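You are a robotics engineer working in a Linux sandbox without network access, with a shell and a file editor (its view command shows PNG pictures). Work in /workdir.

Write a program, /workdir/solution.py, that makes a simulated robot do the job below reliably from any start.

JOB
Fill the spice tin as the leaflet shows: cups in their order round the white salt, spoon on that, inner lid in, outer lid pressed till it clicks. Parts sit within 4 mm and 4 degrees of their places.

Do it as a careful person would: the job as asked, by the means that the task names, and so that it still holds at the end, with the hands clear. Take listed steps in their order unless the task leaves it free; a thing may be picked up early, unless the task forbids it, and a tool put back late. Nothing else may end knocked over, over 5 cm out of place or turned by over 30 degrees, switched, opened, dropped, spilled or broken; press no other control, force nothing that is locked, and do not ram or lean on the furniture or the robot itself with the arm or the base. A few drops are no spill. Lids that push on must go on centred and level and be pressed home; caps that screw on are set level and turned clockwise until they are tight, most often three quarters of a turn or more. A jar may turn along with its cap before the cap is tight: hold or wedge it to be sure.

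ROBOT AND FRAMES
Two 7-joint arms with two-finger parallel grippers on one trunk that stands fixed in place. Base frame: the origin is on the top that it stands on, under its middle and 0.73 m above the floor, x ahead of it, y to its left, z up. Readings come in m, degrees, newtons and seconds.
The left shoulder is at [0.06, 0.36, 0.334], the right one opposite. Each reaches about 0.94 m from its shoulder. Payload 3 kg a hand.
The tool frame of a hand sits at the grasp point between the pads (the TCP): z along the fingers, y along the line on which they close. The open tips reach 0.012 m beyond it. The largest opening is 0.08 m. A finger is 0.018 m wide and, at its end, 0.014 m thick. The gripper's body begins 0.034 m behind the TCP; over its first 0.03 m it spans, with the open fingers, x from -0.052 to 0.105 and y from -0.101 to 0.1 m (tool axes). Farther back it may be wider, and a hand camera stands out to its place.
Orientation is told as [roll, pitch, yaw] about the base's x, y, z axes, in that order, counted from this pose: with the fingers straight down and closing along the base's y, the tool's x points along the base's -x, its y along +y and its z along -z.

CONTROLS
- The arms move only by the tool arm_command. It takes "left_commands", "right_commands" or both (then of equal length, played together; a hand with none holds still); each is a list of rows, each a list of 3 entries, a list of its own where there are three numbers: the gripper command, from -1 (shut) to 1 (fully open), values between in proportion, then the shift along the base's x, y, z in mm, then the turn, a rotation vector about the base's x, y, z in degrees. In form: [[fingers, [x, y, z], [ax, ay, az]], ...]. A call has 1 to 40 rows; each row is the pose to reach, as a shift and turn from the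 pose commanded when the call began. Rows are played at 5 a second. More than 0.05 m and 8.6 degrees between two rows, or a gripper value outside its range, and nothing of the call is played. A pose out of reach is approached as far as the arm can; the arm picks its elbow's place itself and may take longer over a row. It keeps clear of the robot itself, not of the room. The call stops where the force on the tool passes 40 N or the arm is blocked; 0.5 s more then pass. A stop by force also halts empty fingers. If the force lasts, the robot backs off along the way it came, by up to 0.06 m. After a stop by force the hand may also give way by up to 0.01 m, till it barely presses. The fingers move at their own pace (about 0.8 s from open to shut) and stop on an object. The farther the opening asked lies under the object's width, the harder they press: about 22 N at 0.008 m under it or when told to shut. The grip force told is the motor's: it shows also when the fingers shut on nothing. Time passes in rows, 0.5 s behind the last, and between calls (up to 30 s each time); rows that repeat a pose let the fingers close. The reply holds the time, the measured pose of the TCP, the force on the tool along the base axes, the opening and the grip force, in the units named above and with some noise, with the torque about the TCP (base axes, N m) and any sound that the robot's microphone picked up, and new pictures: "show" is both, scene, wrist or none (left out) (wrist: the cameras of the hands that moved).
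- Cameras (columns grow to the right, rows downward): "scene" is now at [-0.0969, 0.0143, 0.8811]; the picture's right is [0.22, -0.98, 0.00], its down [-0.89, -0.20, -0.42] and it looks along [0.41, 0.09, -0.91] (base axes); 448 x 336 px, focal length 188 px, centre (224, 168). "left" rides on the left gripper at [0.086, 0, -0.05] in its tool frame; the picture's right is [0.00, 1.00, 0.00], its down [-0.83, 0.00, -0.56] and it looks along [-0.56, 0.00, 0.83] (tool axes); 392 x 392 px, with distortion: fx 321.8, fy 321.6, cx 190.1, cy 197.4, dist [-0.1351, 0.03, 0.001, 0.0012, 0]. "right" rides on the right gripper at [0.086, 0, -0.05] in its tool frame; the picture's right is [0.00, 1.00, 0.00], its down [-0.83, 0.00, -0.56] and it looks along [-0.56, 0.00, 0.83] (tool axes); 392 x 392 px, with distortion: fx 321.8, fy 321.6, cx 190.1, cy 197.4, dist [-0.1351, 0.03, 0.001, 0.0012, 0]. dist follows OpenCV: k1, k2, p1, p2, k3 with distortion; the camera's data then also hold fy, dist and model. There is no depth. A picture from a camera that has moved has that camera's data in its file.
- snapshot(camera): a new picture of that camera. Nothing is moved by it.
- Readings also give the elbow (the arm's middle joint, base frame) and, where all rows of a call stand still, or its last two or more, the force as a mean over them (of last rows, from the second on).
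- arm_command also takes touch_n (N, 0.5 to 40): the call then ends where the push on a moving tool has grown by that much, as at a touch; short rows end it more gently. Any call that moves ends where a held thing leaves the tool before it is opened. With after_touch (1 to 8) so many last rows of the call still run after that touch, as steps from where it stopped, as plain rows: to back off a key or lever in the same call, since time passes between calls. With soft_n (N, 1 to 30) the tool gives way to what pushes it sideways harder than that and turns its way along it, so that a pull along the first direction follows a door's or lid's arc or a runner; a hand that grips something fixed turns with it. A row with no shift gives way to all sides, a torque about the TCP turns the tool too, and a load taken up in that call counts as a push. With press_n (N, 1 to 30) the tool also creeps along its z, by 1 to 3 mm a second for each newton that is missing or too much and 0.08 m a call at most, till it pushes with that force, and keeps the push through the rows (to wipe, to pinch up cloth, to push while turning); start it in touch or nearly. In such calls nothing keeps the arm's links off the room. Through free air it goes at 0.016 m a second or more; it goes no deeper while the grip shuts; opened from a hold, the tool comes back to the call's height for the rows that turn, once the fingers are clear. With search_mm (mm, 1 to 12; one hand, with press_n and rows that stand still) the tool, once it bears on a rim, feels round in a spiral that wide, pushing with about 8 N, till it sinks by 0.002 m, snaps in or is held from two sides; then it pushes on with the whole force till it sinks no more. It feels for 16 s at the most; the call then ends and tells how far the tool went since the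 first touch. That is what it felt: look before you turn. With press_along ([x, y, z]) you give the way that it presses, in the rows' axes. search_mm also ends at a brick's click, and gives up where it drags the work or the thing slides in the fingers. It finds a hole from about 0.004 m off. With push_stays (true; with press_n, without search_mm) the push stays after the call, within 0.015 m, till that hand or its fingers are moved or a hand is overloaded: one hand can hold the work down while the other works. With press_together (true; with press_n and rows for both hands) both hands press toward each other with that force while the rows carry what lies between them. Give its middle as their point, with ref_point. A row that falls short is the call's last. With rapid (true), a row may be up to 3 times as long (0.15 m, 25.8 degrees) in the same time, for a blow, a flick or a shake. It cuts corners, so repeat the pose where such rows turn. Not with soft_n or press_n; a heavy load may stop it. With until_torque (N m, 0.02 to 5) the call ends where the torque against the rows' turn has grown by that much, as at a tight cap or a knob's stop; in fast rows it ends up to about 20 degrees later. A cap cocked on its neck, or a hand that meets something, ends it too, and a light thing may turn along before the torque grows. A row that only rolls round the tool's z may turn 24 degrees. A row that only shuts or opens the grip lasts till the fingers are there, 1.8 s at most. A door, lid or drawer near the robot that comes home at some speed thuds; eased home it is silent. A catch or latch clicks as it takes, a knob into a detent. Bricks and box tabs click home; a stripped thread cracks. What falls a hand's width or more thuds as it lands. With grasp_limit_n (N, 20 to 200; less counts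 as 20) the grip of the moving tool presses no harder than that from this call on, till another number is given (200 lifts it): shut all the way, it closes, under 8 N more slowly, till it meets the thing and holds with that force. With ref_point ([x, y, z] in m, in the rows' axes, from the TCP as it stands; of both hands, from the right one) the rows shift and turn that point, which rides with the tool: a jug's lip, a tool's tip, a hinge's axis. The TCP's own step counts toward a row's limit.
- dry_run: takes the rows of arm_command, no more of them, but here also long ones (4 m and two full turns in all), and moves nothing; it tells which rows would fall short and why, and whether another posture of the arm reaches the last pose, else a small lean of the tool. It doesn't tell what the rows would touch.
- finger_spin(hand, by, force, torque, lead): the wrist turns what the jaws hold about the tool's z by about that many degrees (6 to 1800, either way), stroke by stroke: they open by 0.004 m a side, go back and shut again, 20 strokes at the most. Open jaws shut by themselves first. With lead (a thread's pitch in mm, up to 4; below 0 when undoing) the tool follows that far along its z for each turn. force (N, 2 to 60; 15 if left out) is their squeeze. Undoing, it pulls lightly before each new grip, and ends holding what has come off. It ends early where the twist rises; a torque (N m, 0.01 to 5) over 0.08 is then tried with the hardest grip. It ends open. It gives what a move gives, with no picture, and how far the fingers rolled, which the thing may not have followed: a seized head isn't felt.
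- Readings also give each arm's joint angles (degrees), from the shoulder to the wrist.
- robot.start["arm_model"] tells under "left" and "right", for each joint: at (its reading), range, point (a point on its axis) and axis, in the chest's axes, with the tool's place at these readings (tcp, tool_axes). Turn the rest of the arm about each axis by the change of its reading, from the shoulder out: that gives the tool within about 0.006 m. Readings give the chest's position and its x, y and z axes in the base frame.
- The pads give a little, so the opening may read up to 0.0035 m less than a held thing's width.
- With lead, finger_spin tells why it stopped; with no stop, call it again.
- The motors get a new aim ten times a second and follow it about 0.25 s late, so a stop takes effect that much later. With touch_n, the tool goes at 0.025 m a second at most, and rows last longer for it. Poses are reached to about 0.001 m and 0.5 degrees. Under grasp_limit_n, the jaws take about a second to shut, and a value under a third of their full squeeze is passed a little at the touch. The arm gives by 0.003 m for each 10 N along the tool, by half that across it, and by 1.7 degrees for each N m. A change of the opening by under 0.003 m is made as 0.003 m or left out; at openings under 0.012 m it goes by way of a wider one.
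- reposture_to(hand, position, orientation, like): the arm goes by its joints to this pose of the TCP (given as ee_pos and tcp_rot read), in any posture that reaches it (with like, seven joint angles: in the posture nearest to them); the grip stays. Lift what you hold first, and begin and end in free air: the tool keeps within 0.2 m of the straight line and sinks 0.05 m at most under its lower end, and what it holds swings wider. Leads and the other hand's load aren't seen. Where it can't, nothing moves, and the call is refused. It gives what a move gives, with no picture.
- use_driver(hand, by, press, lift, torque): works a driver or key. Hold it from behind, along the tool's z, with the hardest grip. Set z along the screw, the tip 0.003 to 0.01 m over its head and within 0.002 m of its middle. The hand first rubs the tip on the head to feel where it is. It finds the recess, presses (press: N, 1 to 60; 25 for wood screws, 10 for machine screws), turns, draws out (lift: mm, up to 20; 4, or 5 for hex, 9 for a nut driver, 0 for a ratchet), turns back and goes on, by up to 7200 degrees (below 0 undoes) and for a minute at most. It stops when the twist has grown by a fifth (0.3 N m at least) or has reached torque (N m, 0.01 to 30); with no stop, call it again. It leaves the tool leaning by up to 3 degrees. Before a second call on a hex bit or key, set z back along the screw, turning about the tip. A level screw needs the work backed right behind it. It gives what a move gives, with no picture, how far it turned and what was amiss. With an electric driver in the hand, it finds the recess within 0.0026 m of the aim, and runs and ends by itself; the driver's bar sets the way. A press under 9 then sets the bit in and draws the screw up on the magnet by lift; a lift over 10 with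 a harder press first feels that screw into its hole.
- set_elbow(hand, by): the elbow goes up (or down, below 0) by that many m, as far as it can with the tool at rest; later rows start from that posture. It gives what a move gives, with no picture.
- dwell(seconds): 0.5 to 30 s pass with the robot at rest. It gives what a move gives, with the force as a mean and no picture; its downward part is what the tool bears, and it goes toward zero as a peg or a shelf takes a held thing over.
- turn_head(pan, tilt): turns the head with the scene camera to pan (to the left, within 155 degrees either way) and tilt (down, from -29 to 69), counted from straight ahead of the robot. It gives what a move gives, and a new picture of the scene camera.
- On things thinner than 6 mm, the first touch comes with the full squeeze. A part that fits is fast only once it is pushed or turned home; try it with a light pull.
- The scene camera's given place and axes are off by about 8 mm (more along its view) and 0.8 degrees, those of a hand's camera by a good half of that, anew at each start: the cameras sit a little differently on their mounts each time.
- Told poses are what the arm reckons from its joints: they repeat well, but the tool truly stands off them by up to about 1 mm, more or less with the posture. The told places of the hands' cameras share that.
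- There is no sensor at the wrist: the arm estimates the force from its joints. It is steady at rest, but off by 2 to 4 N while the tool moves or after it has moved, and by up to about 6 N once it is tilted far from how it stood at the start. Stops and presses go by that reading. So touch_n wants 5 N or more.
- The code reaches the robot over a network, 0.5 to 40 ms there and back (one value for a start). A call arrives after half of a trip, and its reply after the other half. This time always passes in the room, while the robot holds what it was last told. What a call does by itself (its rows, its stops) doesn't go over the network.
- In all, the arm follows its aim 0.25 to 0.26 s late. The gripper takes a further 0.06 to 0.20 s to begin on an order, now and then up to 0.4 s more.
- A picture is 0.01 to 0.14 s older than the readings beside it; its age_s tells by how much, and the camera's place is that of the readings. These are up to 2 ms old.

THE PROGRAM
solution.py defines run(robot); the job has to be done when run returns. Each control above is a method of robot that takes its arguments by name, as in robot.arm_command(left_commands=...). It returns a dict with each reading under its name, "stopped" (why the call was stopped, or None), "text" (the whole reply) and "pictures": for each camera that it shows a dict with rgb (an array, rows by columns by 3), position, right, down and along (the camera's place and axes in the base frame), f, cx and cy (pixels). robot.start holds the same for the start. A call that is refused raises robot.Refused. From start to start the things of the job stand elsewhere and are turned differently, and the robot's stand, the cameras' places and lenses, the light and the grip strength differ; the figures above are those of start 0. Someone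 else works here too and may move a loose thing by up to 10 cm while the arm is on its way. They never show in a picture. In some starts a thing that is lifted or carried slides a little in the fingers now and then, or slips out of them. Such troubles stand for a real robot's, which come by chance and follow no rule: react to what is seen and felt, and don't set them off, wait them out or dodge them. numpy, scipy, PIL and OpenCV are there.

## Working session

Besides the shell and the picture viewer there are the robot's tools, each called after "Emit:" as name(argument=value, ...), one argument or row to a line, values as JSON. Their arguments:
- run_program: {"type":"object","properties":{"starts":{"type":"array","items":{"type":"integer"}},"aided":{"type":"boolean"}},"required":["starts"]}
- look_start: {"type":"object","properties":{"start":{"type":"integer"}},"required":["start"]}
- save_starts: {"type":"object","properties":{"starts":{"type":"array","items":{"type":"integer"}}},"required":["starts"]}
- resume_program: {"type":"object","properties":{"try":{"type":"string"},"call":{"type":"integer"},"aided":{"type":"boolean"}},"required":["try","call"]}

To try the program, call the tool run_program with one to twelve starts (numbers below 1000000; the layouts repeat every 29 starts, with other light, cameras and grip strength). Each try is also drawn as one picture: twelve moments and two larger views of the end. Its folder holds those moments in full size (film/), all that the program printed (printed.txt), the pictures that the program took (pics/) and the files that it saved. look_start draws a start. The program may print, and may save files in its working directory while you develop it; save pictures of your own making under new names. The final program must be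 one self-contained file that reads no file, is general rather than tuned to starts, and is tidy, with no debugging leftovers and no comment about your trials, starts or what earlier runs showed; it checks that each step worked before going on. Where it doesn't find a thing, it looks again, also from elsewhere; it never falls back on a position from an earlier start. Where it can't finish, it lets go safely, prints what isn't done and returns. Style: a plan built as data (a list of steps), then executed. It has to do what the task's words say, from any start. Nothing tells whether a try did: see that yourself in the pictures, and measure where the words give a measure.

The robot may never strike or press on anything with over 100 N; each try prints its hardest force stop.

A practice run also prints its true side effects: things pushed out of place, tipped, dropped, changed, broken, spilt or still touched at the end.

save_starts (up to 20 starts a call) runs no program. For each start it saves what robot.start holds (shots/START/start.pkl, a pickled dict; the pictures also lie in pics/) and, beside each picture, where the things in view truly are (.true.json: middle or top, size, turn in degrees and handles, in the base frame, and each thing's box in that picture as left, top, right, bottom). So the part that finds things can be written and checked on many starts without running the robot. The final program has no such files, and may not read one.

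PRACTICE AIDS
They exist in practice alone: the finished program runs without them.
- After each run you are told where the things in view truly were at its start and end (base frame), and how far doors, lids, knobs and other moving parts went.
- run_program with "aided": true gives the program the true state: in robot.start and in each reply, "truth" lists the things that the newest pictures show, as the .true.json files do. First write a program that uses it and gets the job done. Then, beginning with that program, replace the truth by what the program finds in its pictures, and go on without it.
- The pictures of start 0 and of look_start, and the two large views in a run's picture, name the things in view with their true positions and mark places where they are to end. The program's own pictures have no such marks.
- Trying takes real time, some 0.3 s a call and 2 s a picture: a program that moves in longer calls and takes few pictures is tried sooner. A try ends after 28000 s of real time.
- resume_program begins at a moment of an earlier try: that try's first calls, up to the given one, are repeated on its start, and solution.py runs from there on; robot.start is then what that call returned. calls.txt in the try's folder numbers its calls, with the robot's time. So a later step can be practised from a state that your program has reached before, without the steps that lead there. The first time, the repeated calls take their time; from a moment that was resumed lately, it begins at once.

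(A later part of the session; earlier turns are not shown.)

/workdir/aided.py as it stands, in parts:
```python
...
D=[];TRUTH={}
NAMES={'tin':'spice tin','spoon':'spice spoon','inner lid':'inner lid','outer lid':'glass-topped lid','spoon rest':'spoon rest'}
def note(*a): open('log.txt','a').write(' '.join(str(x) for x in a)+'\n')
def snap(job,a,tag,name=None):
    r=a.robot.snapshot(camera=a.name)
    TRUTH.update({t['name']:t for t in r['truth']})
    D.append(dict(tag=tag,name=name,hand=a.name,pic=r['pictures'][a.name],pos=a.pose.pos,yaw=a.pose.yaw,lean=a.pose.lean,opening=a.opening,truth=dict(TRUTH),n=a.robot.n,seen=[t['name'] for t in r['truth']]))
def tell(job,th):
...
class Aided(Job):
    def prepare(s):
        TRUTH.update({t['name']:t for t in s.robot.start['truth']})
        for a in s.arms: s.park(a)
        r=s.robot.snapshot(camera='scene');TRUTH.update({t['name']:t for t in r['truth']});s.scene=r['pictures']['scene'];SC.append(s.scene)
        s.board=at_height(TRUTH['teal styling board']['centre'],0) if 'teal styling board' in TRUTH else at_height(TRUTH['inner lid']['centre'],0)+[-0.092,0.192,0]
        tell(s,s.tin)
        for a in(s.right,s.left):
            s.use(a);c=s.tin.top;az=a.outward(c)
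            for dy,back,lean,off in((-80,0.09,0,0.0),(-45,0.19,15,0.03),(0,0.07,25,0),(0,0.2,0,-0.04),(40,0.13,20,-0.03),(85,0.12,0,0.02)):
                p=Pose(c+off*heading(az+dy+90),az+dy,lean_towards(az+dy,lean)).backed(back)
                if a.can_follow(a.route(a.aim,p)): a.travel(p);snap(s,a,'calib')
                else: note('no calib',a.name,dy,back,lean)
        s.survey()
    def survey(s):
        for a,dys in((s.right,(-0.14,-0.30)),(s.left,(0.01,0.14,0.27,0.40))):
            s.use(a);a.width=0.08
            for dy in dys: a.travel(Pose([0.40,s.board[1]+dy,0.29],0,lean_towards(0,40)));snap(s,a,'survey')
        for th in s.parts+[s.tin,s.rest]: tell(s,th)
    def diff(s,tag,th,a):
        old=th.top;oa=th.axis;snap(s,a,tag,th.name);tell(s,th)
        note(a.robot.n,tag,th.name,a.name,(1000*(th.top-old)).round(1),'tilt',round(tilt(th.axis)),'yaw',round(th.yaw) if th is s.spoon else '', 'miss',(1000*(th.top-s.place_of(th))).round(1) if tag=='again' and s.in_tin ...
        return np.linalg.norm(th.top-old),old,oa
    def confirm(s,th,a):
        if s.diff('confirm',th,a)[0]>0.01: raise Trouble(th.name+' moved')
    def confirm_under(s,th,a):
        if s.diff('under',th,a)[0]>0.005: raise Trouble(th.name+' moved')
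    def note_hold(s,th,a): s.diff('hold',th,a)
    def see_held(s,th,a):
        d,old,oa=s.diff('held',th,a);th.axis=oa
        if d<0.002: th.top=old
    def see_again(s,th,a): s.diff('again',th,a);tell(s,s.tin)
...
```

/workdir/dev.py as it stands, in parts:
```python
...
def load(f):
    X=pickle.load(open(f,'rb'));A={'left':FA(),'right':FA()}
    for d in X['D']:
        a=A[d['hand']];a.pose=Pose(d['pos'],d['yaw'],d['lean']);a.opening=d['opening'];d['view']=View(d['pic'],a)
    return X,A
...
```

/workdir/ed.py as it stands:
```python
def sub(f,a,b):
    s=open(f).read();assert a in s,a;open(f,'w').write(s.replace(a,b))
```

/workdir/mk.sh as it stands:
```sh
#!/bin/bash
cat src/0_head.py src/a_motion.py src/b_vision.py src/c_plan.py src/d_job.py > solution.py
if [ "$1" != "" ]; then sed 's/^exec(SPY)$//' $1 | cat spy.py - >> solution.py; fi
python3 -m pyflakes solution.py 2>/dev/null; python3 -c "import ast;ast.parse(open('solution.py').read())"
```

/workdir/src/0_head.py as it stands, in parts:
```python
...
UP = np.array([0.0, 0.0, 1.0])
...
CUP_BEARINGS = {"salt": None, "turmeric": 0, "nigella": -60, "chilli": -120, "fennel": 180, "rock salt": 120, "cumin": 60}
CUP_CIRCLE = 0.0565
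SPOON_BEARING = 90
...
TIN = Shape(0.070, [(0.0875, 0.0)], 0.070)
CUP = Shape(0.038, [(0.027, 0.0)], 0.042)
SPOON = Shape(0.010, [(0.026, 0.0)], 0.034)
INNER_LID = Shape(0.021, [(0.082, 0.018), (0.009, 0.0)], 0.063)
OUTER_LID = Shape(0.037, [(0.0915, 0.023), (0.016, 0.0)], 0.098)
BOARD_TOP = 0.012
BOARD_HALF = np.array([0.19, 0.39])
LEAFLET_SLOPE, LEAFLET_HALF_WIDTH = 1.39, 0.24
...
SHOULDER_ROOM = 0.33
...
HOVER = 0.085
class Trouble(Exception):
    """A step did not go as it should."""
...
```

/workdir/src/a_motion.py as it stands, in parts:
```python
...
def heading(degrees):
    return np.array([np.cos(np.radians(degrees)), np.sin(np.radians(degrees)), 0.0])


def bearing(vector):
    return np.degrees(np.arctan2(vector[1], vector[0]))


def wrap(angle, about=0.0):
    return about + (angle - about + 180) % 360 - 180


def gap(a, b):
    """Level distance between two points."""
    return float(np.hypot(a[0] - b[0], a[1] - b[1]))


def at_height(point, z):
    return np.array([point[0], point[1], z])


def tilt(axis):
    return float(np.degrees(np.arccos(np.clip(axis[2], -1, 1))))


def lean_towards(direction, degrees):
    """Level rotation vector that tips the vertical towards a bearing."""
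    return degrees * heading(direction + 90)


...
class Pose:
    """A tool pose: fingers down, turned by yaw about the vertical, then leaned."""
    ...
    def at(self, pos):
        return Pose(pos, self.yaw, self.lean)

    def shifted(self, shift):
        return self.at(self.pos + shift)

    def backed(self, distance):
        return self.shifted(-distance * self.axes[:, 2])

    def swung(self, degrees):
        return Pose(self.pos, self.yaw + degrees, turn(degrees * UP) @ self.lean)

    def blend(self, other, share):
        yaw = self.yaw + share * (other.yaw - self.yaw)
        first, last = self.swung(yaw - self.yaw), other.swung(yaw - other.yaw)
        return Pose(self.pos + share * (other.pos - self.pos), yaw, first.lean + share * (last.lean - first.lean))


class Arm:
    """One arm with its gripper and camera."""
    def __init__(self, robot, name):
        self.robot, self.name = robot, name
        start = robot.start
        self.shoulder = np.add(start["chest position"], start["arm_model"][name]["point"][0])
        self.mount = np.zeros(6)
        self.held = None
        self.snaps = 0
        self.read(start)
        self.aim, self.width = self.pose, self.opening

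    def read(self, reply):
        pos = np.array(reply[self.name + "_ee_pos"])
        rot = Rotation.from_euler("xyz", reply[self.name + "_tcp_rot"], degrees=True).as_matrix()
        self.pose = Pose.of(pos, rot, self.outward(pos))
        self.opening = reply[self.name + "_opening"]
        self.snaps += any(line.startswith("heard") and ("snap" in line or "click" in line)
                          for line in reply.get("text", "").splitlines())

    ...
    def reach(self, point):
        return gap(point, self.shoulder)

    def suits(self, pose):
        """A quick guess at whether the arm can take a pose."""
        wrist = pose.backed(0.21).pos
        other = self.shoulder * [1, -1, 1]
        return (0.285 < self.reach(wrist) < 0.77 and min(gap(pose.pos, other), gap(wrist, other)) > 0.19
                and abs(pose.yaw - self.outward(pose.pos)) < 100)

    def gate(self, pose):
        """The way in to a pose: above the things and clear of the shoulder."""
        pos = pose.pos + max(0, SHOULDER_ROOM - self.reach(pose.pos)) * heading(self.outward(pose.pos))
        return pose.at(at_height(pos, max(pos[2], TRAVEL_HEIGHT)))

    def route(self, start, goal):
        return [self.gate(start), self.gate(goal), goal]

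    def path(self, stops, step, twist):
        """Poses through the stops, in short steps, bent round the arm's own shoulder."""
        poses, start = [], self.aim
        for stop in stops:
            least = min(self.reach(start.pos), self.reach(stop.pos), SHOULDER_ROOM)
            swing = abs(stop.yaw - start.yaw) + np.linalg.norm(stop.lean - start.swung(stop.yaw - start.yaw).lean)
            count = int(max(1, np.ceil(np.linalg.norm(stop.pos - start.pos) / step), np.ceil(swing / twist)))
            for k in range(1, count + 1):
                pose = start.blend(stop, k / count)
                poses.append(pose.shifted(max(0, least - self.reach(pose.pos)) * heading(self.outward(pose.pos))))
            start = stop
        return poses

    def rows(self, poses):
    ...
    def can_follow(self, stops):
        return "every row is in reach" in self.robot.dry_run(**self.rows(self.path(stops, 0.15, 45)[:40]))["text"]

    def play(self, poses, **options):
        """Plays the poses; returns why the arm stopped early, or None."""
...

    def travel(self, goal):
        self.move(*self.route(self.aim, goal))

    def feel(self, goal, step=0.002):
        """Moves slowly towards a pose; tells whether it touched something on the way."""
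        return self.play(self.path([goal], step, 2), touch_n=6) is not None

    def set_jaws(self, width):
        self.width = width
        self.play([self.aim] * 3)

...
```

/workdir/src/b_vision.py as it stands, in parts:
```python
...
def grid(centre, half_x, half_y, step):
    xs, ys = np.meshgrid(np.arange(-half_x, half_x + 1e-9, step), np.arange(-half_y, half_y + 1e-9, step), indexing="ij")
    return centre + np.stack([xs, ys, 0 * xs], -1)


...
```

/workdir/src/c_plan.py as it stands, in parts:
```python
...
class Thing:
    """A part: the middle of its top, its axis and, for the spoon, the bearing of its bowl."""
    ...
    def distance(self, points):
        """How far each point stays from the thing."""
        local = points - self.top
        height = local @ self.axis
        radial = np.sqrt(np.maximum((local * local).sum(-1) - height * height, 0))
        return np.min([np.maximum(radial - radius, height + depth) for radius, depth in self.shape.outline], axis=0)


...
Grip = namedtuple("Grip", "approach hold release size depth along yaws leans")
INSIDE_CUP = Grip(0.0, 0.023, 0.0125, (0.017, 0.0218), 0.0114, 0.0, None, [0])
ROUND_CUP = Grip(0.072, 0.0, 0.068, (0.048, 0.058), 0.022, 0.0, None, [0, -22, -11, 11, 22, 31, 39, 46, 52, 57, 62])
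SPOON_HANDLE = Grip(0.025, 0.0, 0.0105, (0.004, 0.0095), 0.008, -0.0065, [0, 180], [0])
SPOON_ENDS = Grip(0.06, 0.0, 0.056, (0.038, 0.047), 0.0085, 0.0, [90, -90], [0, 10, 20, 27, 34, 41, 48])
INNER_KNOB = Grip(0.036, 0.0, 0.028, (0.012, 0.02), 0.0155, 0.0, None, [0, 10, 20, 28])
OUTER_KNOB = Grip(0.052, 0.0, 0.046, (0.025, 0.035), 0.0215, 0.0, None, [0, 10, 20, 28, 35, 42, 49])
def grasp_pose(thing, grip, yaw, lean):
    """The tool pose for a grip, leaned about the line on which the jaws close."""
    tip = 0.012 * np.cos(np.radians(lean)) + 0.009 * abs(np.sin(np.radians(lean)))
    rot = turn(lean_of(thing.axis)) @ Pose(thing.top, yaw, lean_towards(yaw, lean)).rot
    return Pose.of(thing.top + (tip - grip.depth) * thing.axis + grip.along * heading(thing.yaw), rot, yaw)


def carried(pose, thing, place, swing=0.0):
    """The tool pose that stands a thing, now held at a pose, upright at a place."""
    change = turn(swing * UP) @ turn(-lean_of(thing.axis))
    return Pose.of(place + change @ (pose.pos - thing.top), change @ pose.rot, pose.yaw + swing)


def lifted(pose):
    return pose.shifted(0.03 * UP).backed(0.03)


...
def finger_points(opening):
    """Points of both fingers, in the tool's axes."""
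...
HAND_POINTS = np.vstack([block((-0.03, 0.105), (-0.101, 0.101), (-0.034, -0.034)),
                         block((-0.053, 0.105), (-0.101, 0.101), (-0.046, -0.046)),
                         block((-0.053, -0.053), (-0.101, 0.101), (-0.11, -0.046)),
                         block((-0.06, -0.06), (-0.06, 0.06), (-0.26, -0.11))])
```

View /workdir/start0/pics/000_scene.png

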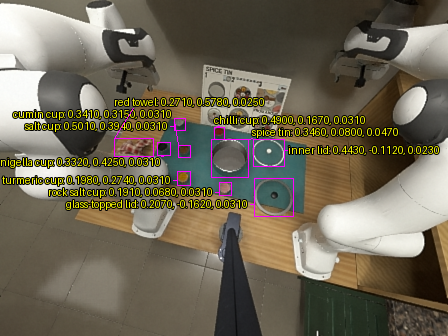

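```bash
cd /workdir && cut -c1-260 runs/020_start8/spy.txt | head -50; python3 - <<'E'
import pickle,json,glob
for s in range(29):
    st=pickle.load(open(f'shots/{s}/start.pkl','rb'))
    T={}
    for f in sorted(glob.glob(f'shots/{s}/pics/*.true.json')):
        for t in json.load(open(f))['things']: T[t['name']]=t
    b=T.get('teal styling board',{})
    print(s,st['left_ee_pos'],st['left_tcp_rot'],st['right_ee_pos'],st['right_tcp_rot'],st['head pan, tilt'],b.get('centre'),b.get('yaw'),T['inner lid']['yaw'])
E
```

```text
1 arm_command left {} t=3.1 [0.2993, 0.7003, 0.2798] [0.1, 0.2, 45.0] o=0.0799 F=[0.9, -2.5, 1.1] E=[-0.0361, 0.4041, 0.6429] J=[-8.8, -26.4, -45.0, 146.2, -22.6, 55.5, 7.7] 
2 dwell left {'seconds': 0.5} t=4.1 [0.2994, 0.7, 0.2798] [0.2, 0.1, 44.9] o=0.0799 F=[1.1, -2.6, 1.3] E=[-0.037, 0.4038, 0.6431] J=[-8.8, -26.5, -44.9, 146.3, -22.7, 55.5, 7.7] 
3 arm_command right {} t=7.4 [0.4002, -0.2, 0.2] [0.0, -0.1, 0.1] o=0.0799 F=[1.2, 0.1, -0.2] E=[0.0409, -0.348, 0.6601] J=[14.5, -17.1, 11.6, 159.0, 5.4, 37.8, 21.2] 
4 turn_head left {'pan': -60, 'tilt': 40} t=9.2 [0.2994, 0.6999, 0.2798] [0.2, 0.1, 44.9] o=0.0799 F=[1.0, -2.8, 1.2] E=[-0.037, 0.4038, 0.6431] J=[-8.8, -26.5, -44.9, 146.3, -22.7, 55.5, 7.7] 
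5 turn_head left {'pan': -45, 'tilt': 15} t=10.6 [0.2994, 0.6999, 0.2798] [0.2, 0.1, 44.9] o=0.0799 F=[0.8, -2.7, 1.3] E=[-0.037, 0.4038, 0.6431] J=[-8.8, -26.5, -44.9, 146.3, -22.7, 55.5, 7.7] 
6 turn_head left {'pan': 60, 'tilt': 30} t=12.8 [0.2994, 0.6999, 0.2798] [0.2, 0.1, 44.9] o=0.0799 F=[0.9, -2.8, 1.4] E=[-0.037, 0.4038, 0.6431] J=[-8.8, -26.5, -44.9, 146.3, -22.7, 55.5, 7.7] 
7 arm_command right {} t=14.9 [0.4201, -0.36, 0.2499] [0.0, 0.0, 0.0] o=0.0799 F=[0.7, 2.8, 0.0] E=[-0.0079, -0.368, 0.653] J=[3.1, -26.7, -3.2, 158.8, -1.9, 47.9, 1.4] 
8 turn_head left {'pan': -60, 'tilt': 40} t=17.3 [0.2994, 0.6999, 0.2798] [0.2, 0.1, 44.9] o=0.0799 F=[0.6, -2.7, 1.1] E=[-0.036, 0.4039, 0.643] J=[-8.8, -26.5, -44.9, 146.3, -22.7, 55.5, 7.7] 
9 arm_command left {} t=22.6 [0.3461, 0.0797, 0.1697] [0.0, -0.1, -44.0] o=0.0799 F=[-0.7, 0.5, 0.2] E=[0.0911, 0.3368, 0.6581] J=[50.6, -7.9, -6.5, 155.8, -1.8, 32.0, 1.7] 
10 dwell left {'seconds': 0.5} t=23.6 [0.346, 0.0798, 0.1696] [0.0, 0.0, -44.0] o=0.0799 F=[-0.5, 0.3, 0.2] E=[0.0911, 0.3368, 0.6581] J=[50.6, -7.9, -6.4, 155.8, -1.8, 32.1, 1.7] 
11 arm_command left {} t=26.1 [0.3459, 0.0798, 0.1699] [0.1, -0.1, 1.0] o=0.0799 F=[-0.2, -0.4, 1.1] E=[0.088, 0.3339, 0.6581] J=[45.7, -7.9, -1.3, 155.7, -0.6, 32.2, 45.9] 
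12 dwell left {'seconds': 0.5} t=27.1 [0.3459, 0.0798, 0.1699] [0.1, -0.1, 0.9] o=0.0799 F=[-0.4, -0.5, 1.2] E=[0.088, 0.3339, 0.6581] J=[45.7, -7.9, -1.3, 155.7, -0.6, 32.2, 45.8] 
13 arm_command left {} t=29.6 [0.3461, 0.0797, 0.1698] [0.1, -0.2, 46.0] o=0.0799 F=[-0.9, -0.6, 1.4] E=[0.086, 0.331, 0.6579] J=[40.9, -7.8, 3.8, 155.6, 0.5, 32.3, 90.1] 
14 dwell left {'seconds': 0.5} t=30.6 [0.3461, 0.0797, 0.1697] [0.1, -0.2, 45.9] o=0.0799 F=[-0.9, -0.6, 1.6] E=[0.086, 0.331, 0.6579] J=[40.9, -7.8, 3.8, 155.6, 0.5, 32.3, 90.1] 
15 arm_command left {} t=34.5 [0.3456, 0.0802, 0.1697] [0.0, -0.1, -43.9] o=0.0799 F=[1.2, -1.1, 0.6] E=[0.0909, 0.3378, 0.6579] J=[51.5, -8.0, -7.4, 155.9, -1.9, 32.0, 1.9] 
16 dwell left {'seconds': 0.5} t=35.6 [0.3456, 0.0802, 0.1697] [0.0, -0.1, -43.9] o=0.0799 F=[0.9, -1.4, 0.7] E=[0.0909, 0.3378, 0.6579] J=[51.5, -8.0, -7.4, 155.9, -2.0, 32.0, 2.0] 
17 arm_command left {} t=38.1 [0.3453, 0.0801, 0.17] [-0.1, -0.1, -89.1] o=0.0799 F=[0.3, -0.7, 0.6] E=[0.0932, 0.3401, 0.6582] J=[54.7, -8.1, -10.7, 155.8, -2.6, 32.2, -42.8] 
18 dwell left {'seconds': 0.5} t=39.1 [0.3453, 0.0802, 0.1699] [-0.1, -0.1, -89.0] o=0.0799 F=[0.2, -0.6, 0.7] E=[0.0932, 0.3401, 0.6582] J=[54.7, -8.1, -10.7, 155.8, -2.6, 32.2, -42.8] 
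19 arm_command left {} t=41.6 [0.3459, 0.0803, 0.1709] [-0.1, 0.0, -134.1] o=0.0799 F=[-0.3, -0.9, 0.5] E=[0.095, 0.3419, 0.658] J=[57.8, -8.3, -14.0, 155.8, -3.7, 32.4, -87.0] 
20 dwell left {'seconds': 0.5} t=42.6 [0.346, 0.0803, 0.1708] [-0.1, 0.0, -134.0] o=0.0799 F=[-0.3, -0.8, 0.2] E=[0.095, 0.3419, 0.658] J=[57.8, -8.3, -14.0, 155.8, -3.7, 32.4, -87.0] 
21 arm_command left {} t=46.5 [0.346, 0.0804, 0.17] [0.0, -0.1, -44.1] o=0.0799 F=[-0.6, -1.4, 0.9] E=[0.0891, 0.3359, 0.658] J=[47.9, -8.0, -3.7, 155.9, -0.9, 31.9, 0.9] 
22 dwell left {'seconds': 0.5} t=47.5 [0.3461, 0.0803, 0.17] [0.0, -0.1, -44.2] o=0.0799 F=[-0.6, -1.5, 0.8] E=[0.0891, 0.3359, 0.658] J=[47.9, -8.0, -3.7, 155.9, -0.9, 31.9, 0.8] 
23 set_elbow left {'hand': 'left', 'by': 0.2} t=48.3 [0.3461, 0.0803, 0.17] [0.0, -0.1, -44.2] o=0.0799 F=[-0.5, -1.3, 0.7] E=[0.0891, 0.3359, 0.658] J=[47.9, -8.0, -3.7, 155.9, -0.9, 31.9, 0.8] left hand out of reach, approached as far as the arm can: row 1
24 set_elbow left {'hand': 'left', 'by': 0.2} t=49.1 [0.3461, 0.0803, 0.17] [0.0, -0.1, -44.2] o=0.0799 F=[-0.4, -1.6, 0.6] E=[0.0891, 0.3359, 0.658] J=[47.9, -8.0, -3.7, 155.9, -0.9, 31.9, 0.8] left hand out of reach, approached as far as the arm can: row 1
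25 arm_command left {} t=53.0 [0.3464, 0.0801, 0.1698] [0.1, 0.1, 45.9] o=0.0799 F=[-0.7, -1.0, 0.2] E=[0.0869, 0.3319, 0.6578] J=[42.4, -7.8, 2.1, 155.7, 0.7, 32.2, 89.8] 
26 dwell left {'seconds': 0.5} t=54.0 [0.3464, 0.0801, 0.1698] [0.1, 0.1, 45.8] o=0.0799 F=[-0.8, -1.1, 0.2] E=[0.086, 0.332, 0.658] J=[42.4, -7.8, 2.0, 155.7, 0.7, 32.2, 89.7] 
27 set_elbow left {'hand': 'left', 'by': 0.2} t=54.9 [0.3464, 0.0801, 0.1698] [0.1, 0.1, 45.8] o=0.0799 F=[-0.8, -1.2, 0.2] E=[0.086, 0.332, 0.658] J=[42.4, -7.8, 2.0, 155.7, 0.7, 32.2, 89.7] left hand out of reach, approached as far as the arm can: row 1
28 arm_command left {} t=60.1 [0.2996, 0.7002, 0.2805] [-0.1, -0.1, 45.0] o=0.0799 F=[-0.3, -1.2, -0.4] E=[-0.0679, 0.4311, 0.626] J=[1.7, -32.6, -54.6, 145.6, -30.8, 58.6, 14.1] 
29 dwell left {'seconds': 0.5} t=61.2 [0.2997, 0.7, 0.2805] [-0.1, -0.2, 45.1] o=0.0799 F=[-0.3, -1.3, -0.4] E=[-0.0679, 0.4311, 0.626] J=[1.6, -32.6, -54.5, 145.7, -30.9, 58.6, 14.2] 
30 set_elbow left {'hand': 'left', 'by': 0.2} t=62.4 [0.2998, 0.6999, 0.28] [-0.1, -0.2, 45.1] o=0.0799 F=[-0.4, -0.8, 1.1] E=[-0.0143, 0.384, 0.6508] J=[-19.1, -23.2, -35.2, 146.8, -16.3, 53.4, 2.9] left hand out of reach, approached as far as the arm can: ro
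0 [0.4531, 0.4961, 0.3067] [0.0, 0.0, 0.0] [0.6945, -0.36, 0.306] [0.0, 0.0, 0.0] [12.8, 65.3] None None -90.0
1 [0.5323, 0.1469, 0.3674] [0.0, 0.0, 0.0] [0.4664, -0.2635, 0.3314] [0.0, 0.0, -0.1] [-18.3, 63.8] [0.351, -0.12, 0.006] -90.0 -90.0
2 [0.4808, 0.0647, 0.3691] [0.0, 0.0, 0.1] [0.375, -0.3506, 0.3092] [0.0, 0.1, 0.0] [-16.8, 64.3] [0.343, -0.138, 0.006] -91.0 -91.0
3 [0.4447, 0.4494, 0.3453] [0.0, 0.0, 0.0] [0.6944, -0.3594, 0.24] [0.0, 0.0, 0.0] [28.4, 59.9] None None -90.0
4 [0.5386, 0.0791, 0.2841] [0.0, 0.0, 0.0] [0.5191, -0.3091, 0.3038] [0.0, 0.0, 0.0] [-20.6, 65.4] [0.351, -0.12, 0.006] -90.0 -90.0
5 [0.3865, 0.4711, 0.3211] [0.0, 0.0, 0.0] [0.5559, 0.0576, 0.2822] [0.0, 0.0, 0.0] [10.1, 63.8] [0.351, 0.08, 0.006] -90.0 -90.0
6 [0.4456, 0.4742, 0.3508] [0.1, -0.1, 0.0] [0.6947, -0.3592, 0.2407] [0.0, -0.1, 0.1] [8.8, 64.5] None None -91.0
7 [0.5634, 0.2003, 0.2823] [0.0, 0.0, 0.0] [0.5004, -0.2516, 0.2893] [0.0, 0.0, 0.0] [-24.1, 64.4] [0.351, -0.12, 0.006] -90.0 -90.0
8 [0.3024, 0.4341, 0.3495] [0.0, 0.0, 0.0] [0.6944, -0.3602, 0.2409] [0.0, 0.0, 0.0] [8.7, 64.8] None None -90.0
9 [0.52, 0.3865, 0.2815] [0.0, 0.0, 0.1] [0.5719, -0.1253, 0.3228] [0.0, 0.0, -0.1] [-0.3, 64.3] [0.336, -0.011, 0.006] -90.0 -90.0
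10 [0.5173, 0.2736, 0.3312] [0.0, 0.1, 0.2] [0.5375, -0.2328, 0.2835] [0.0, 0.0, 0.0] [-16.9, 65.2] [0.351, -0.12, 0.006] -90.0 -90.0
11 [0.342, 0.5206, 0.3562] [0.0, 0.0, 0.0] [0.6944, -0.3605, 0.241] [0.0, 0.0, 0.0] [17.0, 65.3] None None -90.0
12 [0.5989, 0.2986, 0.3644] [0.0, 0.0, 0.0] [0.4818, -0.2519, 0.3039] [0.0, 0.0, 0.0] [-7.0, 64.3] [0.346, -0.119, 0.006] -90.0 -90.0
13 [0.3912, 0.5462, 0.2949] [0.0, 0.1, 0.0] [0.6944, -0.3602, 0.2942] [0.0, 0.0, 0.0] [10.8, 65.3] None None 75.0
14 [0.4457, 0.4888, 0.2765] [0.0, 0.1, 0.0] [0.6946, -0.3601, 0.2769] [0.0, -0.1, 0.0] [-0.6, 65.2] None None -90.0
15 [0.4638, 0.3042, 0.2936] [0.0, 0.0, 0.0] [0.6945, -0.3602, 0.2933] [0.0, 0.0, 0.0] [6.1, 64.9] [0.345, -0.011, 0.006] -89.0 -89.0
16 [0.5022, 0.1101, 0.3569] [0.0, 0.0, 0.0] [0.4586, -0.25, 0.3339] [0.0, 0.0, 0.0] [-19.1, 64.7] [0.338, -0.14, 0.006] -91.0 -91.0
17 [0.4678, 0.5191, 0.286] [0.0, 0.0, 0.0] [0.6945, -0.3603, 0.2853] [0.0, 0.0, 0.0] [8.9, 66.2] None None -91.0
18 [0.481, 0.4247, 0.2968] [0.0, 0.0, 0.0] [0.6939, -0.3605, 0.2966] [0.0, 0.1, -0.1] [10.3, 64.6] None None -91.0
19 [0.4815, 0.2387, 0.3455] [0.0, 0.0, 0.0] [0.6399, -0.1837, 0.3131] [0.0, 0.0, -0.1] [3.2, 63.9] [0.344, -0.003, 0.006] -91.0 -91.0
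20 [0.6326, 0.2018, 0.3584] [0.0, 0.0, 0.1] [0.4745, -0.2712, 0.3023] [0.0, 0.0, 0.0] [-16.5, 60.6] [0.347, -0.118, 0.006] -91.0 -91.0
21 [0.4497, 0.5073, 0.3647] [0.0, 0.0, 0.0] [0.6944, -0.3604, 0.2406] [0.0, 0.0, 0.0] [1.2, 64.7] None None -90.0
22 [0.4217, 0.5235, 0.3443] [0.0, -0.1, 0.2] [0.6944, -0.3597, 0.2407] [0.0, 0.0, 0.0] [17.7, 66.6] None None -90.0
23 [0.5347, 0.3976, 0.3425] [0.0, 0.0, 0.0] [0.6944, -0.3599, 0.2406] [0.0, 0.0, 0.0] [5.4, 63.8] None None -90.0
24 [0.5579, 0.1376, 0.3241] [0.0, 0.0, 0.1] [0.4336, -0.3121, 0.2743] [0.0, 0.0, 0.0] [-18.0, 64.2] [0.351, -0.12, 0.006] -90.0 92.0
25 [0.4201, 0.4275, 0.3659] [0.0, 0.0, 0.0] [0.6298, 0.0012, 0.3317] [0.0, 0.1, 0.0] [6.2, 65.2] [0.351, 0.08, 0.006] -90.0 -90.0
26 [0.4906, 0.4424, 0.2873] [0.0, 0.0, 0.0] [0.5986, -0.0976, 0.31] [0.0, 0.0, 0.0] [-11.7, 60.4] [0.345, -0.003, 0.006] -89.0 -89.0
27 [0.53, 0.431, 0.3465] [0.0, 0.0, -0.1] [0.6601, -0.0603, 0.3492] [0.0, 0.0, 0.0] [-6.6, 64.9] None None -90.0
28 [0.5253, 0.2362, 0.369] [0.1, 0.0, -0.1] [0.6335, -0.174, 0.2905] [0.0, 0.0, 0.0] [-5.7, 61.5] [0.351, -0.02, 0.006] -90.0 -90.0
```

```bash
cd /workdir && python3 - <<'E'
import pickle,json,glob
o=[]
for s in range(29):
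    T={};keys=set()
    for f in sorted(glob.glob(f'shots/{s}/pics/*.true.json')):
        J=json.load(open(f));keys|=set(J)
        for t in J['things']: T[t['name']]=t;keys|=set(t)
    o.append((s,T['spice tin']['yaw'],T.get('spice spoon',{}).get('yaw')))
print(o,keys)
E
cat src/d_job.py | wc -l; ls runs/019_start3; tail -30 runs/019_start3/printed.txt
```

```text
[(0, -90.0, None), (1, -90.0, -90.0), (2, -6.0, None), (3, -90.0, None), (4, 87.0, None), (5, -18.0, None), (6, -91.0, None), (7, 83.0, -90.0), (8, -90.0, -90.0), (9, -92.0, None), (10, 174.0, -90.0), (11, -90.0, -88.0), (12, -90.0, None), (13, -90.0, None), (14, -173.0, None), (15, -89.0, None), (16, -91.0, -91.0), (17, -91.0, None), (18, -91.0, None), (19, 91.0, None), (20, -2.0, None), (21, -90.0, None), (22, -90.0, None), (23, 4.0, None), (24, -90.0, -90.0), (25, -90.0, None), (26, -89.0, None), (27, -90.0, None), (28, -90.0, None)] {'foot_top_z', 'tilt', 'yaw', 'centre', 'name', 'box', 'size', 'things', 'time_s'}
306
calls.txt
data.pkl
film
film.png
log.txt
pics
printed.txt
solution.py
spy.txt
Trouble: the inner lid is not in the fingers
Trouble: the inner lid is not in the fingers
Trouble: the inner lid is not in the fingers
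Trouble: the inner lid is not in the fingers
Not done: ['inner lid', 'outer lid']
```

Emit:
look_start(
  start=20,
)

```text
time: 0.0
left_ee_pos: [0.6326, 0.2018, 0.3584]
left_tcp_rot: [0.0, 0.0, 0.1]
left_force: [0.0, 0.0, 0.0]
left_ft_torque: [0.0, 0.0, 0.0]
left_opening: 0.08
left_grip_force: 0.1
left_joint angles: [10.7, 7.0, 4.9, 105.8, -0.6, 67.3, 16.0]
left_elbow: [0.176, 0.331, 0.638]
right_ee_pos: [0.4745, -0.2712, 0.3023]
right_tcp_rot: [0.0, 0.0, 0.0]
right_force: [0.0, 0.0, 0.0]
right_ft_torque: [0.0, 0.0, 0.0]
right_opening: 0.08
right_grip_force: 0.1
right_joint angles: [5.9, -19.5, 6.0, 144.0, 2.4, 55.5, 10.1]
right_elbow: [0.031, -0.354, 0.6588]
chest position: [0.0, 0.0001, 0.3339]
chest axes: [[1.0, 0.0004, 0.0], [-0.0004, 1.0, 0.0], [0.0, 0.0, 1.0]]
head pan, tilt: [-16.5, 60.6]
pictures: runs/021_start20/pics/000_scene.png, runs/021_start20/pics/000_right.png, runs/021_start20/pics/000_left.png
```

View /workdir/runs/021_start20/pics/000_scene.png

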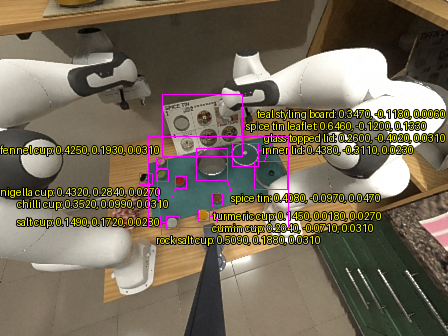

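View /workdir/runs/021_start20/pics/000_left.png

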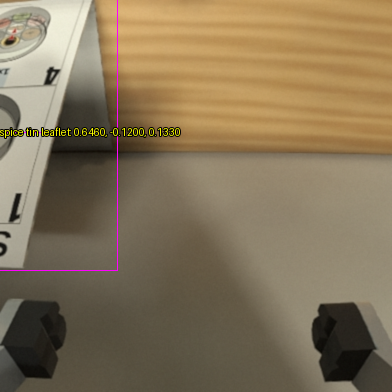

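```bash
cd /workdir && ls runs/021_start20 runs/021_start20/pics; cat runs/021_start20/pics/000_scene.json | head -c 900; ls runs/019_start20/film runs/019_start20/pics | head -40
```

```text
runs/021_start20:
pics

runs/021_start20/pics:
000_left.json
000_left.png
000_right.json
000_right.png
000_scene.json
000_scene.png
{"position": [-0.0918, -0.0203, 0.8868], "right": [-0.2844, -0.9587, 0.0], "down": [-0.8349, 0.2477, -0.4915], "along": [0.4712, -0.1398, -0.8709], "f": 170.6, "cx": 224.0, "cy": 168.0, "age_s": 0.097}runs/019_start20/film:
00_0s.png
01_18s.png
02_43s.png
03_70s.png
04_103s.png
05_133s.png
06_190s.png
07_241s.png
08_306s.png
09_384s.png
10_488s.png
11_601s.png

runs/019_start20/pics:
000_left.json
000_left.png
000_right.json
000_right.png
000_scene.json
000_scene.png
004_scene.json
004_scene.png
007_right.json
007_right.png
011_right.json
011_right.png
014_right.json
014_right.png
018_right.json
018_right.png
021_right.json
021_right.png
025_right.json
025_right.png
031_left.json
031_left.png
035_left.json
035_left.png
039_left.json
```

```bash
cd /workdir && cp -r src src_v1 && python3 - <<'E'
from ed import sub
f='src/a_motion.py'
sub(f,'''        self.opening = reply[self.name + "_opening"]
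''','''        self.opening, self.elbow = reply[self.name + "_opening"], np.array(reply[self.name + "_elbow"])
''')
sub(f,'''        self.mount = np.zeros(6)
        self.held = None''','''        self.mount, self.calibrated = np.zeros(6), False
        self.held = None''')
sub(f,"min(gap(pose.pos, other), gap(wrist, other)) > 0.19","min(gap(pose.pos, other), gap(wrist, other)) > 0.16")
sub(f,'''        poses, start = [], self.aim
        for stop in stops:
            least = min(self.reach(start.pos), self.reach(stop.pos), SHOULDER_ROOM)
            swing = abs(stop.yaw - start.yaw) + np.linalg.norm(stop.lean - start.swung(stop.yaw - start.yaw).lean)
            count = int(max(1, np.ceil(np.linalg.norm(stop.pos - start.pos) / step), np.ceil(swing / twist)))
            for k in range(1, count + 1):
                pose = start.blend(stop, k / count)
                poses.append(pose.shifted(max(0, least - self.reach(pose.pos)) * heading(self.outward(pose.pos))))
            start = stop
        return poses
''','''        poses = []
        for start, stop in zip([self.aim, *stops], stops):
            least = min(self.reach(start.pos), self.reach(stop.pos), SHOULDER_ROOM)
            line = np.array([self.pushed_out(point, least) for point in np.linspace(start.pos, stop.pos, 41)])
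            length = 40 * np.linalg.norm(np.diff(line, axis=0), axis=1).max()
            swing = abs(stop.yaw - start.yaw) + np.linalg.norm(stop.lean - start.swung(stop.yaw - start.yaw).lean)
            count = int(np.ceil(max(1, length / step, swing / twist)))
            blends = (start.blend(stop, k / count) for k in range(1, count + 1))
            poses += [pose.at(self.pushed_out(pose.pos, least)) for pose in blends]
        return poses
''')
sub(f,'''    def gate(self, pose):
        """The way in to a pose: above the things and clear of the shoulder."""
        pos = pose.pos + max(0, SHOULDER_ROOM - self.reach(pose.pos)) * heading(self.outward(pose.pos))
''','''    def pushed_out(self, point, reach):
        return point + max(0, reach - self.reach(point)) * heading(self.outward(point))

    def gate(self, pose):
        """The way in to a pose: above the things and clear of the shoulder."""
        pos = self.pushed_out(pose.pos, SHOULDER_ROOM)
''')
sub(f,'''    def travel(self, goal):
        self.move(*self.route(self.aim, goal))
''','''    def travel(self, goal):
        """Goes to a pose over the things, and lifts the elbow there if it has swung to the side."""
        *gates, _ = self.route(self.aim, goal)
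        self.move(*gates)
        sideways = heading(self.outward(self.pose.backed(0.21).pos) + 90)
        if abs((self.elbow - self.shoulder) @ sideways) > 0.06:
            self.read(self.robot.set_elbow(hand=self.name, by=0.2))
        self.move(goal)
''')
f='src/c_plan.py'
sub(f,"INSIDE_CUP = Grip(0.0, 0.023, 0.0125, (0.017, 0.0218)","INSIDE_CUP = Grip(0.0, 0.022, 0.0125, (0.017, 0.0210)")
sub(f,"INNER_KNOB = Grip(0.036, 0.0, 0.028, (0.012, 0.02), 0.0155, 0.0, None, [0, 10, 20, 28])","INNER_KNOB = Grip(0.042, 0.0, 0.034, (0.017, 0.025), 0.0155, 0.0, None, [0, 10, 20, 28])")
sub('src/0_head.py',"(0.009, 0.0)], 0.063)","(0.011, 0.0)], 0.063)")
E
cat > src/d_job.py <<'E'
# ---------------------------------------------------------------- the job

Move = namedtuple("Move", "arm grip yaw lean")
Step = namedtuple("Step", "stage part grip rough_grip press")


class Job:
    """What is known of the table, and the steps that work on it."""

    def __init__(self, robot):
        self.robot = robot
        self.left, self.right = self.arms = Arm(robot, "left"), Arm(robot, "right")
        self.board = None
        self.tin = Thing("tin", TIN)
        self.cups = [Thing(name, CUP) for name in CUP_BEARINGS]
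        self.spoon, self.rest = Thing("spoon", SPOON), Thing("spoon rest", SPOON)
        self.inner_lid, self.outer_lid = Thing("inner lid", INNER_LID), Thing("outer lid", OUTER_LID)
        self.parts = self.cups + [self.spoon, self.inner_lid, self.outer_lid]
        self.clicked = False

    # Where things belong

    def place_of(self, part):
        place = self.tin.top + (part.shape.seat - TIN.height) * UP
        slot = CUP_BEARINGS.get(part.name)
        return place if slot is None else place + CUP_CIRCLE * heading(slot)

    def in_tin(self, part):
        return part.top is not None and gap(part.top, self.tin.top) < 0.075

    def in_place(self, part):
        if part.top is None:
            return False
        miss = part.top - self.place_of(part)
        turned = abs(wrap(part.yaw - SPOON_BEARING)) if part is self.spoon else 0
        return np.hypot(*miss[:2]) < 0.003 and abs(miss[2]) < 0.004 and tilt(part.axis) < 4 and turned < 3.5

    def done(self, step):
        return self.in_place(step.part) and (self.clicked or not step.press)

    # Choosing a move

    def park(self, arm):
        if arm is self.left:
            park = Pose([0.3, 0.7, 0.24], 45)
        else:
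            park = Pose([0.62, min(-0.36, (0.1 if self.board is None else self.board[1]) - 0.43), 0.29])
        if gap(arm.aim.pos, park.pos) > 0.01:
            arm.travel(park)

    def use(self, arm):
        self.park(self.right if arm is self.left else self.left)
        return arm

    def room(self, poses, opening, part):
        """The least distance from the hand, at these poses, to anything but the part."""
        fingers = np.vstack([pose.pos + finger_points(opening) @ pose.axes.T for pose in poses])
        hand = np.vstack([pose.pos + HAND_POINTS @ pose.axes.T for pose in poses])
        beyond = hand - self.board
        leaflet = np.maximum((beyond[:, 2] - LEAFLET_SLOPE * (beyond[:, 0] - BOARD_HALF[0])) / np.hypot(1, LEAFLET_SLOPE),
                             np.abs(beyond[:, 1]) - LEAFLET_HALF_WIDTH)
        in_tin = gap(poses[0].pos, self.tin.top) < 0.075
        points = hand if in_tin else np.vstack([hand, fingers])
        others = [self.tin] + [thing for thing in self.parts if thing is not part and thing.top is not None]
        return min([leaflet.min(), 0.008 + hand[:, 2].min() - BOARD_TOP] + [thing.distance(points).min() for thing in others])

    def moves(self, arm, part, grip, margin):
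        """The ways to take a part that keep a margin to other things, the plainest first."""
        found = []
        outward = arm.outward(part.top)
        yaws = outward + np.arange(-90, 91, 15) if grip.yaws is None else part.yaw + np.array(grip.yaws)
        if part.shape is CUP and 0.025 < gap(part.top, self.tin.top) < 0.075:
            yaws = bearing(part.top - self.tin.top) + np.array([0, 180])
        for yaw in wrap(yaws, outward):
            for lean in grip.leans:
                pose = grasp_pose(part, grip, yaw, lean)
                if not arm.suits(pose):
                    continue
                room = self.room([pose, pose.backed(HOVER / 2), pose.backed(HOVER)], max(grip.approach, grip.size[1]), part)
                if room >= margin:
                    cost = np.linalg.norm(pose.lean) + 0.08 * abs(yaw - outward) - 600 * min(room, 0.02)
                    found.append((cost, Move(arm, grip, yaw, lean)))
        return [move for _, move in sorted(found, key=lambda entry: entry[0])]

    def choose(self, arm, part, grip, margin, goal_for):
        """The first move that the arm can follow from taking the part to setting it down, and that last pose."""
        for move in self.moves(arm, part, grip, margin)[:16]:
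            pose = grasp_pose(part, grip, move.yaw, move.lean)
            goal = goal_for(pose)
            if goal is None:
                continue
            stops = (self.use(arm).route(arm.aim, pose.backed(HOVER)) + [pose, lifted(pose)]
                     + arm.route(lifted(pose), goal.shifted(0.05 * UP)) + [goal])
            if arm.can_follow(stops):
                return move, goal
        return None, None

    def tin_goal(self, part, arm, pose):
        """The tool pose that sets a part in its place."""
        place = self.place_of(part)
        outward = arm.outward(place)
        slot = CUP_BEARINGS.get(part.name)
        if part is self.spoon:
            swings = [wrap(SPOON_BEARING - part.yaw + pose.yaw, outward) - pose.yaw]
            place = place + 0.0012 * heading(SPOON_BEARING)
        elif slot is not None:
            swings = sorted(wrap(np.array([slot, slot + 180]), outward) - pose.yaw, key=lambda s: abs(s + pose.yaw - outward))
        else:
            swings = outward - pose.yaw + np.array([0, -40, 40, -80, 80])
        goals = (carried(pose, part, place, swing) for swing in swings)
        return next((goal for goal in goals if arm.suits(goal) and self.room([goal], 0.023, part) > 0), None)

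    def free_goal(self, part, grip, margin, arm, pose):
        """The tool pose that sets a part down on the board, where it can be taken from straight above."""
        best, best_score = None, -np.inf
        radius = part.shape.outline[0][0]
        others = [thing for thing in self.parts + [self.tin, self.rest] if thing is not part and thing.top is not None]
        for spot in grid(self.board, *(BOARD_HALF - radius - 0.02), 0.028).reshape(-1, 3):
            place = at_height(spot, BOARD_TOP + part.shape.height)
            free = min(gap(place, thing.top) - thing.shape.outline[0][0] for thing in others) - radius
            if free < 0.02 or not 0.34 < arm.reach(place) < 0.6 or spot[0] > self.board[0] + 0.1:
                continue
            swings = ([wrap(SPOON_BEARING - part.yaw)] if part is self.spoon
                      else arm.outward(place) - pose.yaw + np.array([0, -45, 45]))
            for swing in swings:
                goal = carried(pose, part, place, swing)
                if arm.suits(goal):
                    room = self.room([goal, goal.backed(HOVER / 2)], grip.approach, part)
                    score = min(room, 0.02) + 0.3 * min(free, 0.06) - 0.02 * gap(place, part.top)
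                    if room >= margin and score > best_score:
                        best, best_score = goal, score
        return best

    # Taking and setting down

    def take(self, part, move):
        arm, grip = self.use(move.arm), move.grip
        if not arm.calibrated:
            self.calibrate(arm)
        arm.width = min(grip.approach, grip.release) if self.in_tin(part) else grip.approach
        arm.travel(grasp_pose(part, grip, move.yaw, move.lean).backed(HOVER))
        self.confirm(part, arm)
        pose = grasp_pose(part, grip, move.yaw, move.lean)
        arm.move(pose.backed(HOVER - 0.005))
        touched = arm.feel(pose.backed(0.03), 0.005) or arm.feel(pose)
        if touched and np.linalg.norm(arm.pose.pos - pose.pos) > 0.003:
            raise Trouble(f"the hand met something on its way to the {part.name}")
        self.confirm_under(part, arm)
        arm.set_jaws(grip.hold)
        arm.held = (part, grip, arm.pose)
        self.check_hold(arm)
        self.note_hold(part, arm)
        arm.move(arm.aim.shifted(0.015 * UP))
        self.check_hold(arm)
        arm.move(lifted(pose))
        self.check_hold(arm)

    def check_hold(self, arm):
        """Checks that the part is still in the fingers, and moves it along with them."""
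        part, grip, before = arm.held
        if not grip.size[0] < arm.opening < grip.size[1]:
            raise Trouble(f"the {part.name} is not in the fingers")
        change = arm.pose.rot @ before.rot.T
        part.top, part.axis = arm.pose.pos + change @ (part.top - before.pos), change @ part.axis
        part.yaw = bearing(change @ heading(part.yaw))
        arm.held = (part, grip, arm.pose)

    def lower(self, arm, goal):
        """Lowers the held part till it rests. Where it lands on a rim, it is tried a little to each side."""
        nudges = [np.zeros(3)] + [size * heading(60 * k + size * 15000) for size in (0.0012, 0.0024) for k in range(6)]
        for nudge in nudges:
            target = goal.shifted(nudge)
            if nudge.any():
                above = arm.pose.pos[2] + 0.004
                arm.move(arm.aim.at(at_height(arm.aim.pos, above)), target.at(at_height(target.pos, above)))
            if not arm.feel(target.shifted(0.005 * UP)):
                arm.feel(target.shifted(-0.006 * UP), 0.001)
            self.check_hold(arm)
            if arm.pose.pos[2] < goal.pos[2] + 0.003:
                return
        raise Trouble(f"the {arm.held[0].name} does not go down into its place")

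    def press_home(self, arm, goal):
        """Sets the held lid on its rim and presses it down till it clicks."""
        snaps = arm.snaps
        arm.feel(goal.shifted(0.012 * UP)) or arm.feel(goal, 0.001)
        for force in (12, 20, 30):
            arm.play([arm.aim] * 10, press_n=force, press_along=[0, 0, -1])
            self.check_hold(arm)
            self.clicked = arm.snaps > snaps
            if self.clicked:
                return
        raise Trouble("the outer lid did not click")

    def let_go(self, arm):
        _, grip, _ = arm.held
        arm.set_jaws(grip.release)
        arm.held = None
        arm.move(arm.aim.shifted(0.012 * UP), arm.aim.shifted(0.012 * UP).backed(HOVER - 0.012))

    def set_out(self, arm, step, margin):
        """Moves a part to a free spot on the board; tells whether there was a way to."""
        part, grip = step.part, step.rough_grip
        move, goal = self.choose(arm, part, grip, margin, lambda pose: self.free_goal(part, grip, margin, arm, pose))
        if move is None:
            return False
        pose = grasp_pose(part, grip, move.yaw, move.lean)
        place = goal.pos + goal.rot @ pose.rot.T @ (part.top - pose.pos)
        self.take(part, move)
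        arm.travel(goal.shifted(0.05 * UP))
        self.check_hold(arm)
        self.see_held(part, arm)
        self.lower(arm, carried(arm.pose, part, place))
        self.let_go(arm)
        self.see_again(part, arm)
        return True

    def put_in(self, arm, step):
        """Takes a part and sets it in its place; tells whether there was a way to."""
        part = step.part
        move, goal = self.choose(arm, part, step.grip, 0.002, lambda pose: self.tin_goal(part, arm, pose))
        if move is None:
            return False
        self.take(part, move)
        arm.travel(goal.shifted((self.tin.top[2] + 0.016 + part.shape.height - self.place_of(part)[2]) * UP))
        self.check_hold(arm)
        self.see_held(part, arm)
        self.confirm(self.tin, arm)
        goal = self.tin_goal(part, arm, arm.pose)
        if goal is None:
            raise Trouble(f"the {part.name} lies askew in the fingers")
        arm.move(goal.at(at_height(goal.pos, arm.aim.pos[2])))
        (self.press_home if step.press else self.lower)(arm, goal)
        self.let_go(arm)
        self.see_again(part, arm)
        if not self.in_place(part):
            raise Trouble(f"the {part.name} does not sit in its place")
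        return True

    def advance(self, steps):
        """Works on the first step that has a clear way: with the left arm and with ample room, if that can be.

        A part that leans or can't be taken from above where it is goes to a free spot first.
        """
        for arm in self.arms:
            for margin in (0.012, 0.003):
                for step in steps:
                    level = tilt(step.part.axis) < 4
                    if level and self.put_in(arm, step):
                        return
                    if (not level or step.rough_grip is not step.grip) and self.set_out(arm, step, margin):
                        self.put_in(arm, step)
                        return
        raise Trouble("there is no clear way to the " + steps[0].part.name)

    def make_safe(self):
        """Sets down what is still held and takes both hands away."""
        for arm in self.arms:
            if arm.held:
                part, grip, _ = arm.held
                if grip.size[0] < arm.opening < grip.size[1]:
                    arm.feel(arm.aim.at(at_height(arm.aim.pos, 0.012)))
                self.let_go(arm)
            elif arm.aim.pos[2] < 0.12:
                arm.move(arm.aim.backed(HOVER))


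def build_plan(job):
    """The steps in their order. Within a stage, a step that has no clear way waits for the others."""
    return [Step(1, cup, INSIDE_CUP, ROUND_CUP, False) for cup in job.cups] + [
        Step(2, job.spoon, SPOON_HANDLE, SPOON_ENDS, False),
        Step(3, job.inner_lid, INNER_KNOB, INNER_KNOB, False),
        Step(4, job.outer_lid, OUTER_KNOB, OUTER_KNOB, True)]


def run(robot):
    job = Job(robot)
    plan = build_plan(job)
    job.prepare()
    troubles = 0
    for stage in sorted({step.stage for step in plan}):
        while troubles < 4:
            steps = [step for step in plan if step.stage == stage and not job.done(step)]
            if not steps:
                job.inspect_tin()
                break
            try:
                job.advance(steps)
            except Trouble as trouble:
                print("Trouble:", trouble)
                troubles += 1
                job.make_safe()
                job.survey()
    for arm in job.arms:
        job.park(arm)
    print("Not done:", [step.part.name for step in plan if not job.done(step)])
E
python3 - <<'E'
import re
s=open('/workdir/aided.py').read()
a=s.index('    def prepare(s):');b=s.index('    def diff(s')
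s=s[:a]+'''    def prepare(s):
        TRUTH.update({t['name']:t for t in s.robot.start['truth']})
        for a in s.arms: s.park(a)
        r=s.robot.snapshot(camera='scene');TRUTH.update({t['name']:t for t in r['truth']});s.scene=r['pictures']['scene'];SC.append(s.scene)
        s.board=at_height(TRUTH['teal styling board']['centre'],0) if 'teal styling board' in TRUTH else at_height(TRUTH['inner lid']['centre'],0)+[-0.092,0.192,0]
        s.survey()
        s.calibrate(s.left)
    def calibrate(s,a):
        s.use(a);c=s.tin.top;az=a.outward(c);a.width=0.08;a.calibrated=True
        for dy,back,lean,off in((-70,0.10,0,0.0),(-35,0.17,10,0.02),(0,0.07,25,0),(0,0.17,10,-0.03),(35,0.13,20,-0.03),(70,0.12,0,0.02)):
            p=Pose(c+off*heading(az+dy+90),az+dy,lean_towards(az+dy,lean)).backed(back)
            if a.can_follow(a.route(a.aim,p)): a.travel(p);snap(s,a,'calib')
            else: note('no calib',a.name,dy,back,lean)
    def survey(s):
        a=s.use(s.left);a.width=0.08;y=s.board[1]
        for p in [Pose([0.40,y+dy,0.29],0,lean_towards(0,40)) for dy in (0.40,0.27,0.14,0.01)]+[Pose([0.41,y-0.05,0.29],-70),Pose([0.29,y-0.07,0.29],-95)]:
            if a.can_follow(a.route(a.aim,p)): a.travel(p);snap(s,a,'survey')
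            else: note('no survey',p.pos)
        for th in s.parts+[s.tin,s.rest]: tell(s,th)
    def inspect_tin(s):
        a=s.right if gap(s.left.aim.pos,[0.3,0.7])<0.02 else s.left;c=s.tin.top;az=a.outward(c);a.width=0.08
        for dy in (0,-45,45):
            p=Pose(c+[0,0,0.11]+0.035*heading(az+dy),az+dy,lean_towards(az+dy,34))
            if a.suits(p) and s.room([p],0.08,None)>0.01 and a.can_follow(a.route(a.aim,p)): a.travel(p);snap(s,a,'top');break
        else: note('no top')
'''+s[b:]
open('/workdir/aided.py','w').write(s)
E
./mk.sh aided.py
```

```text
(no output)
```

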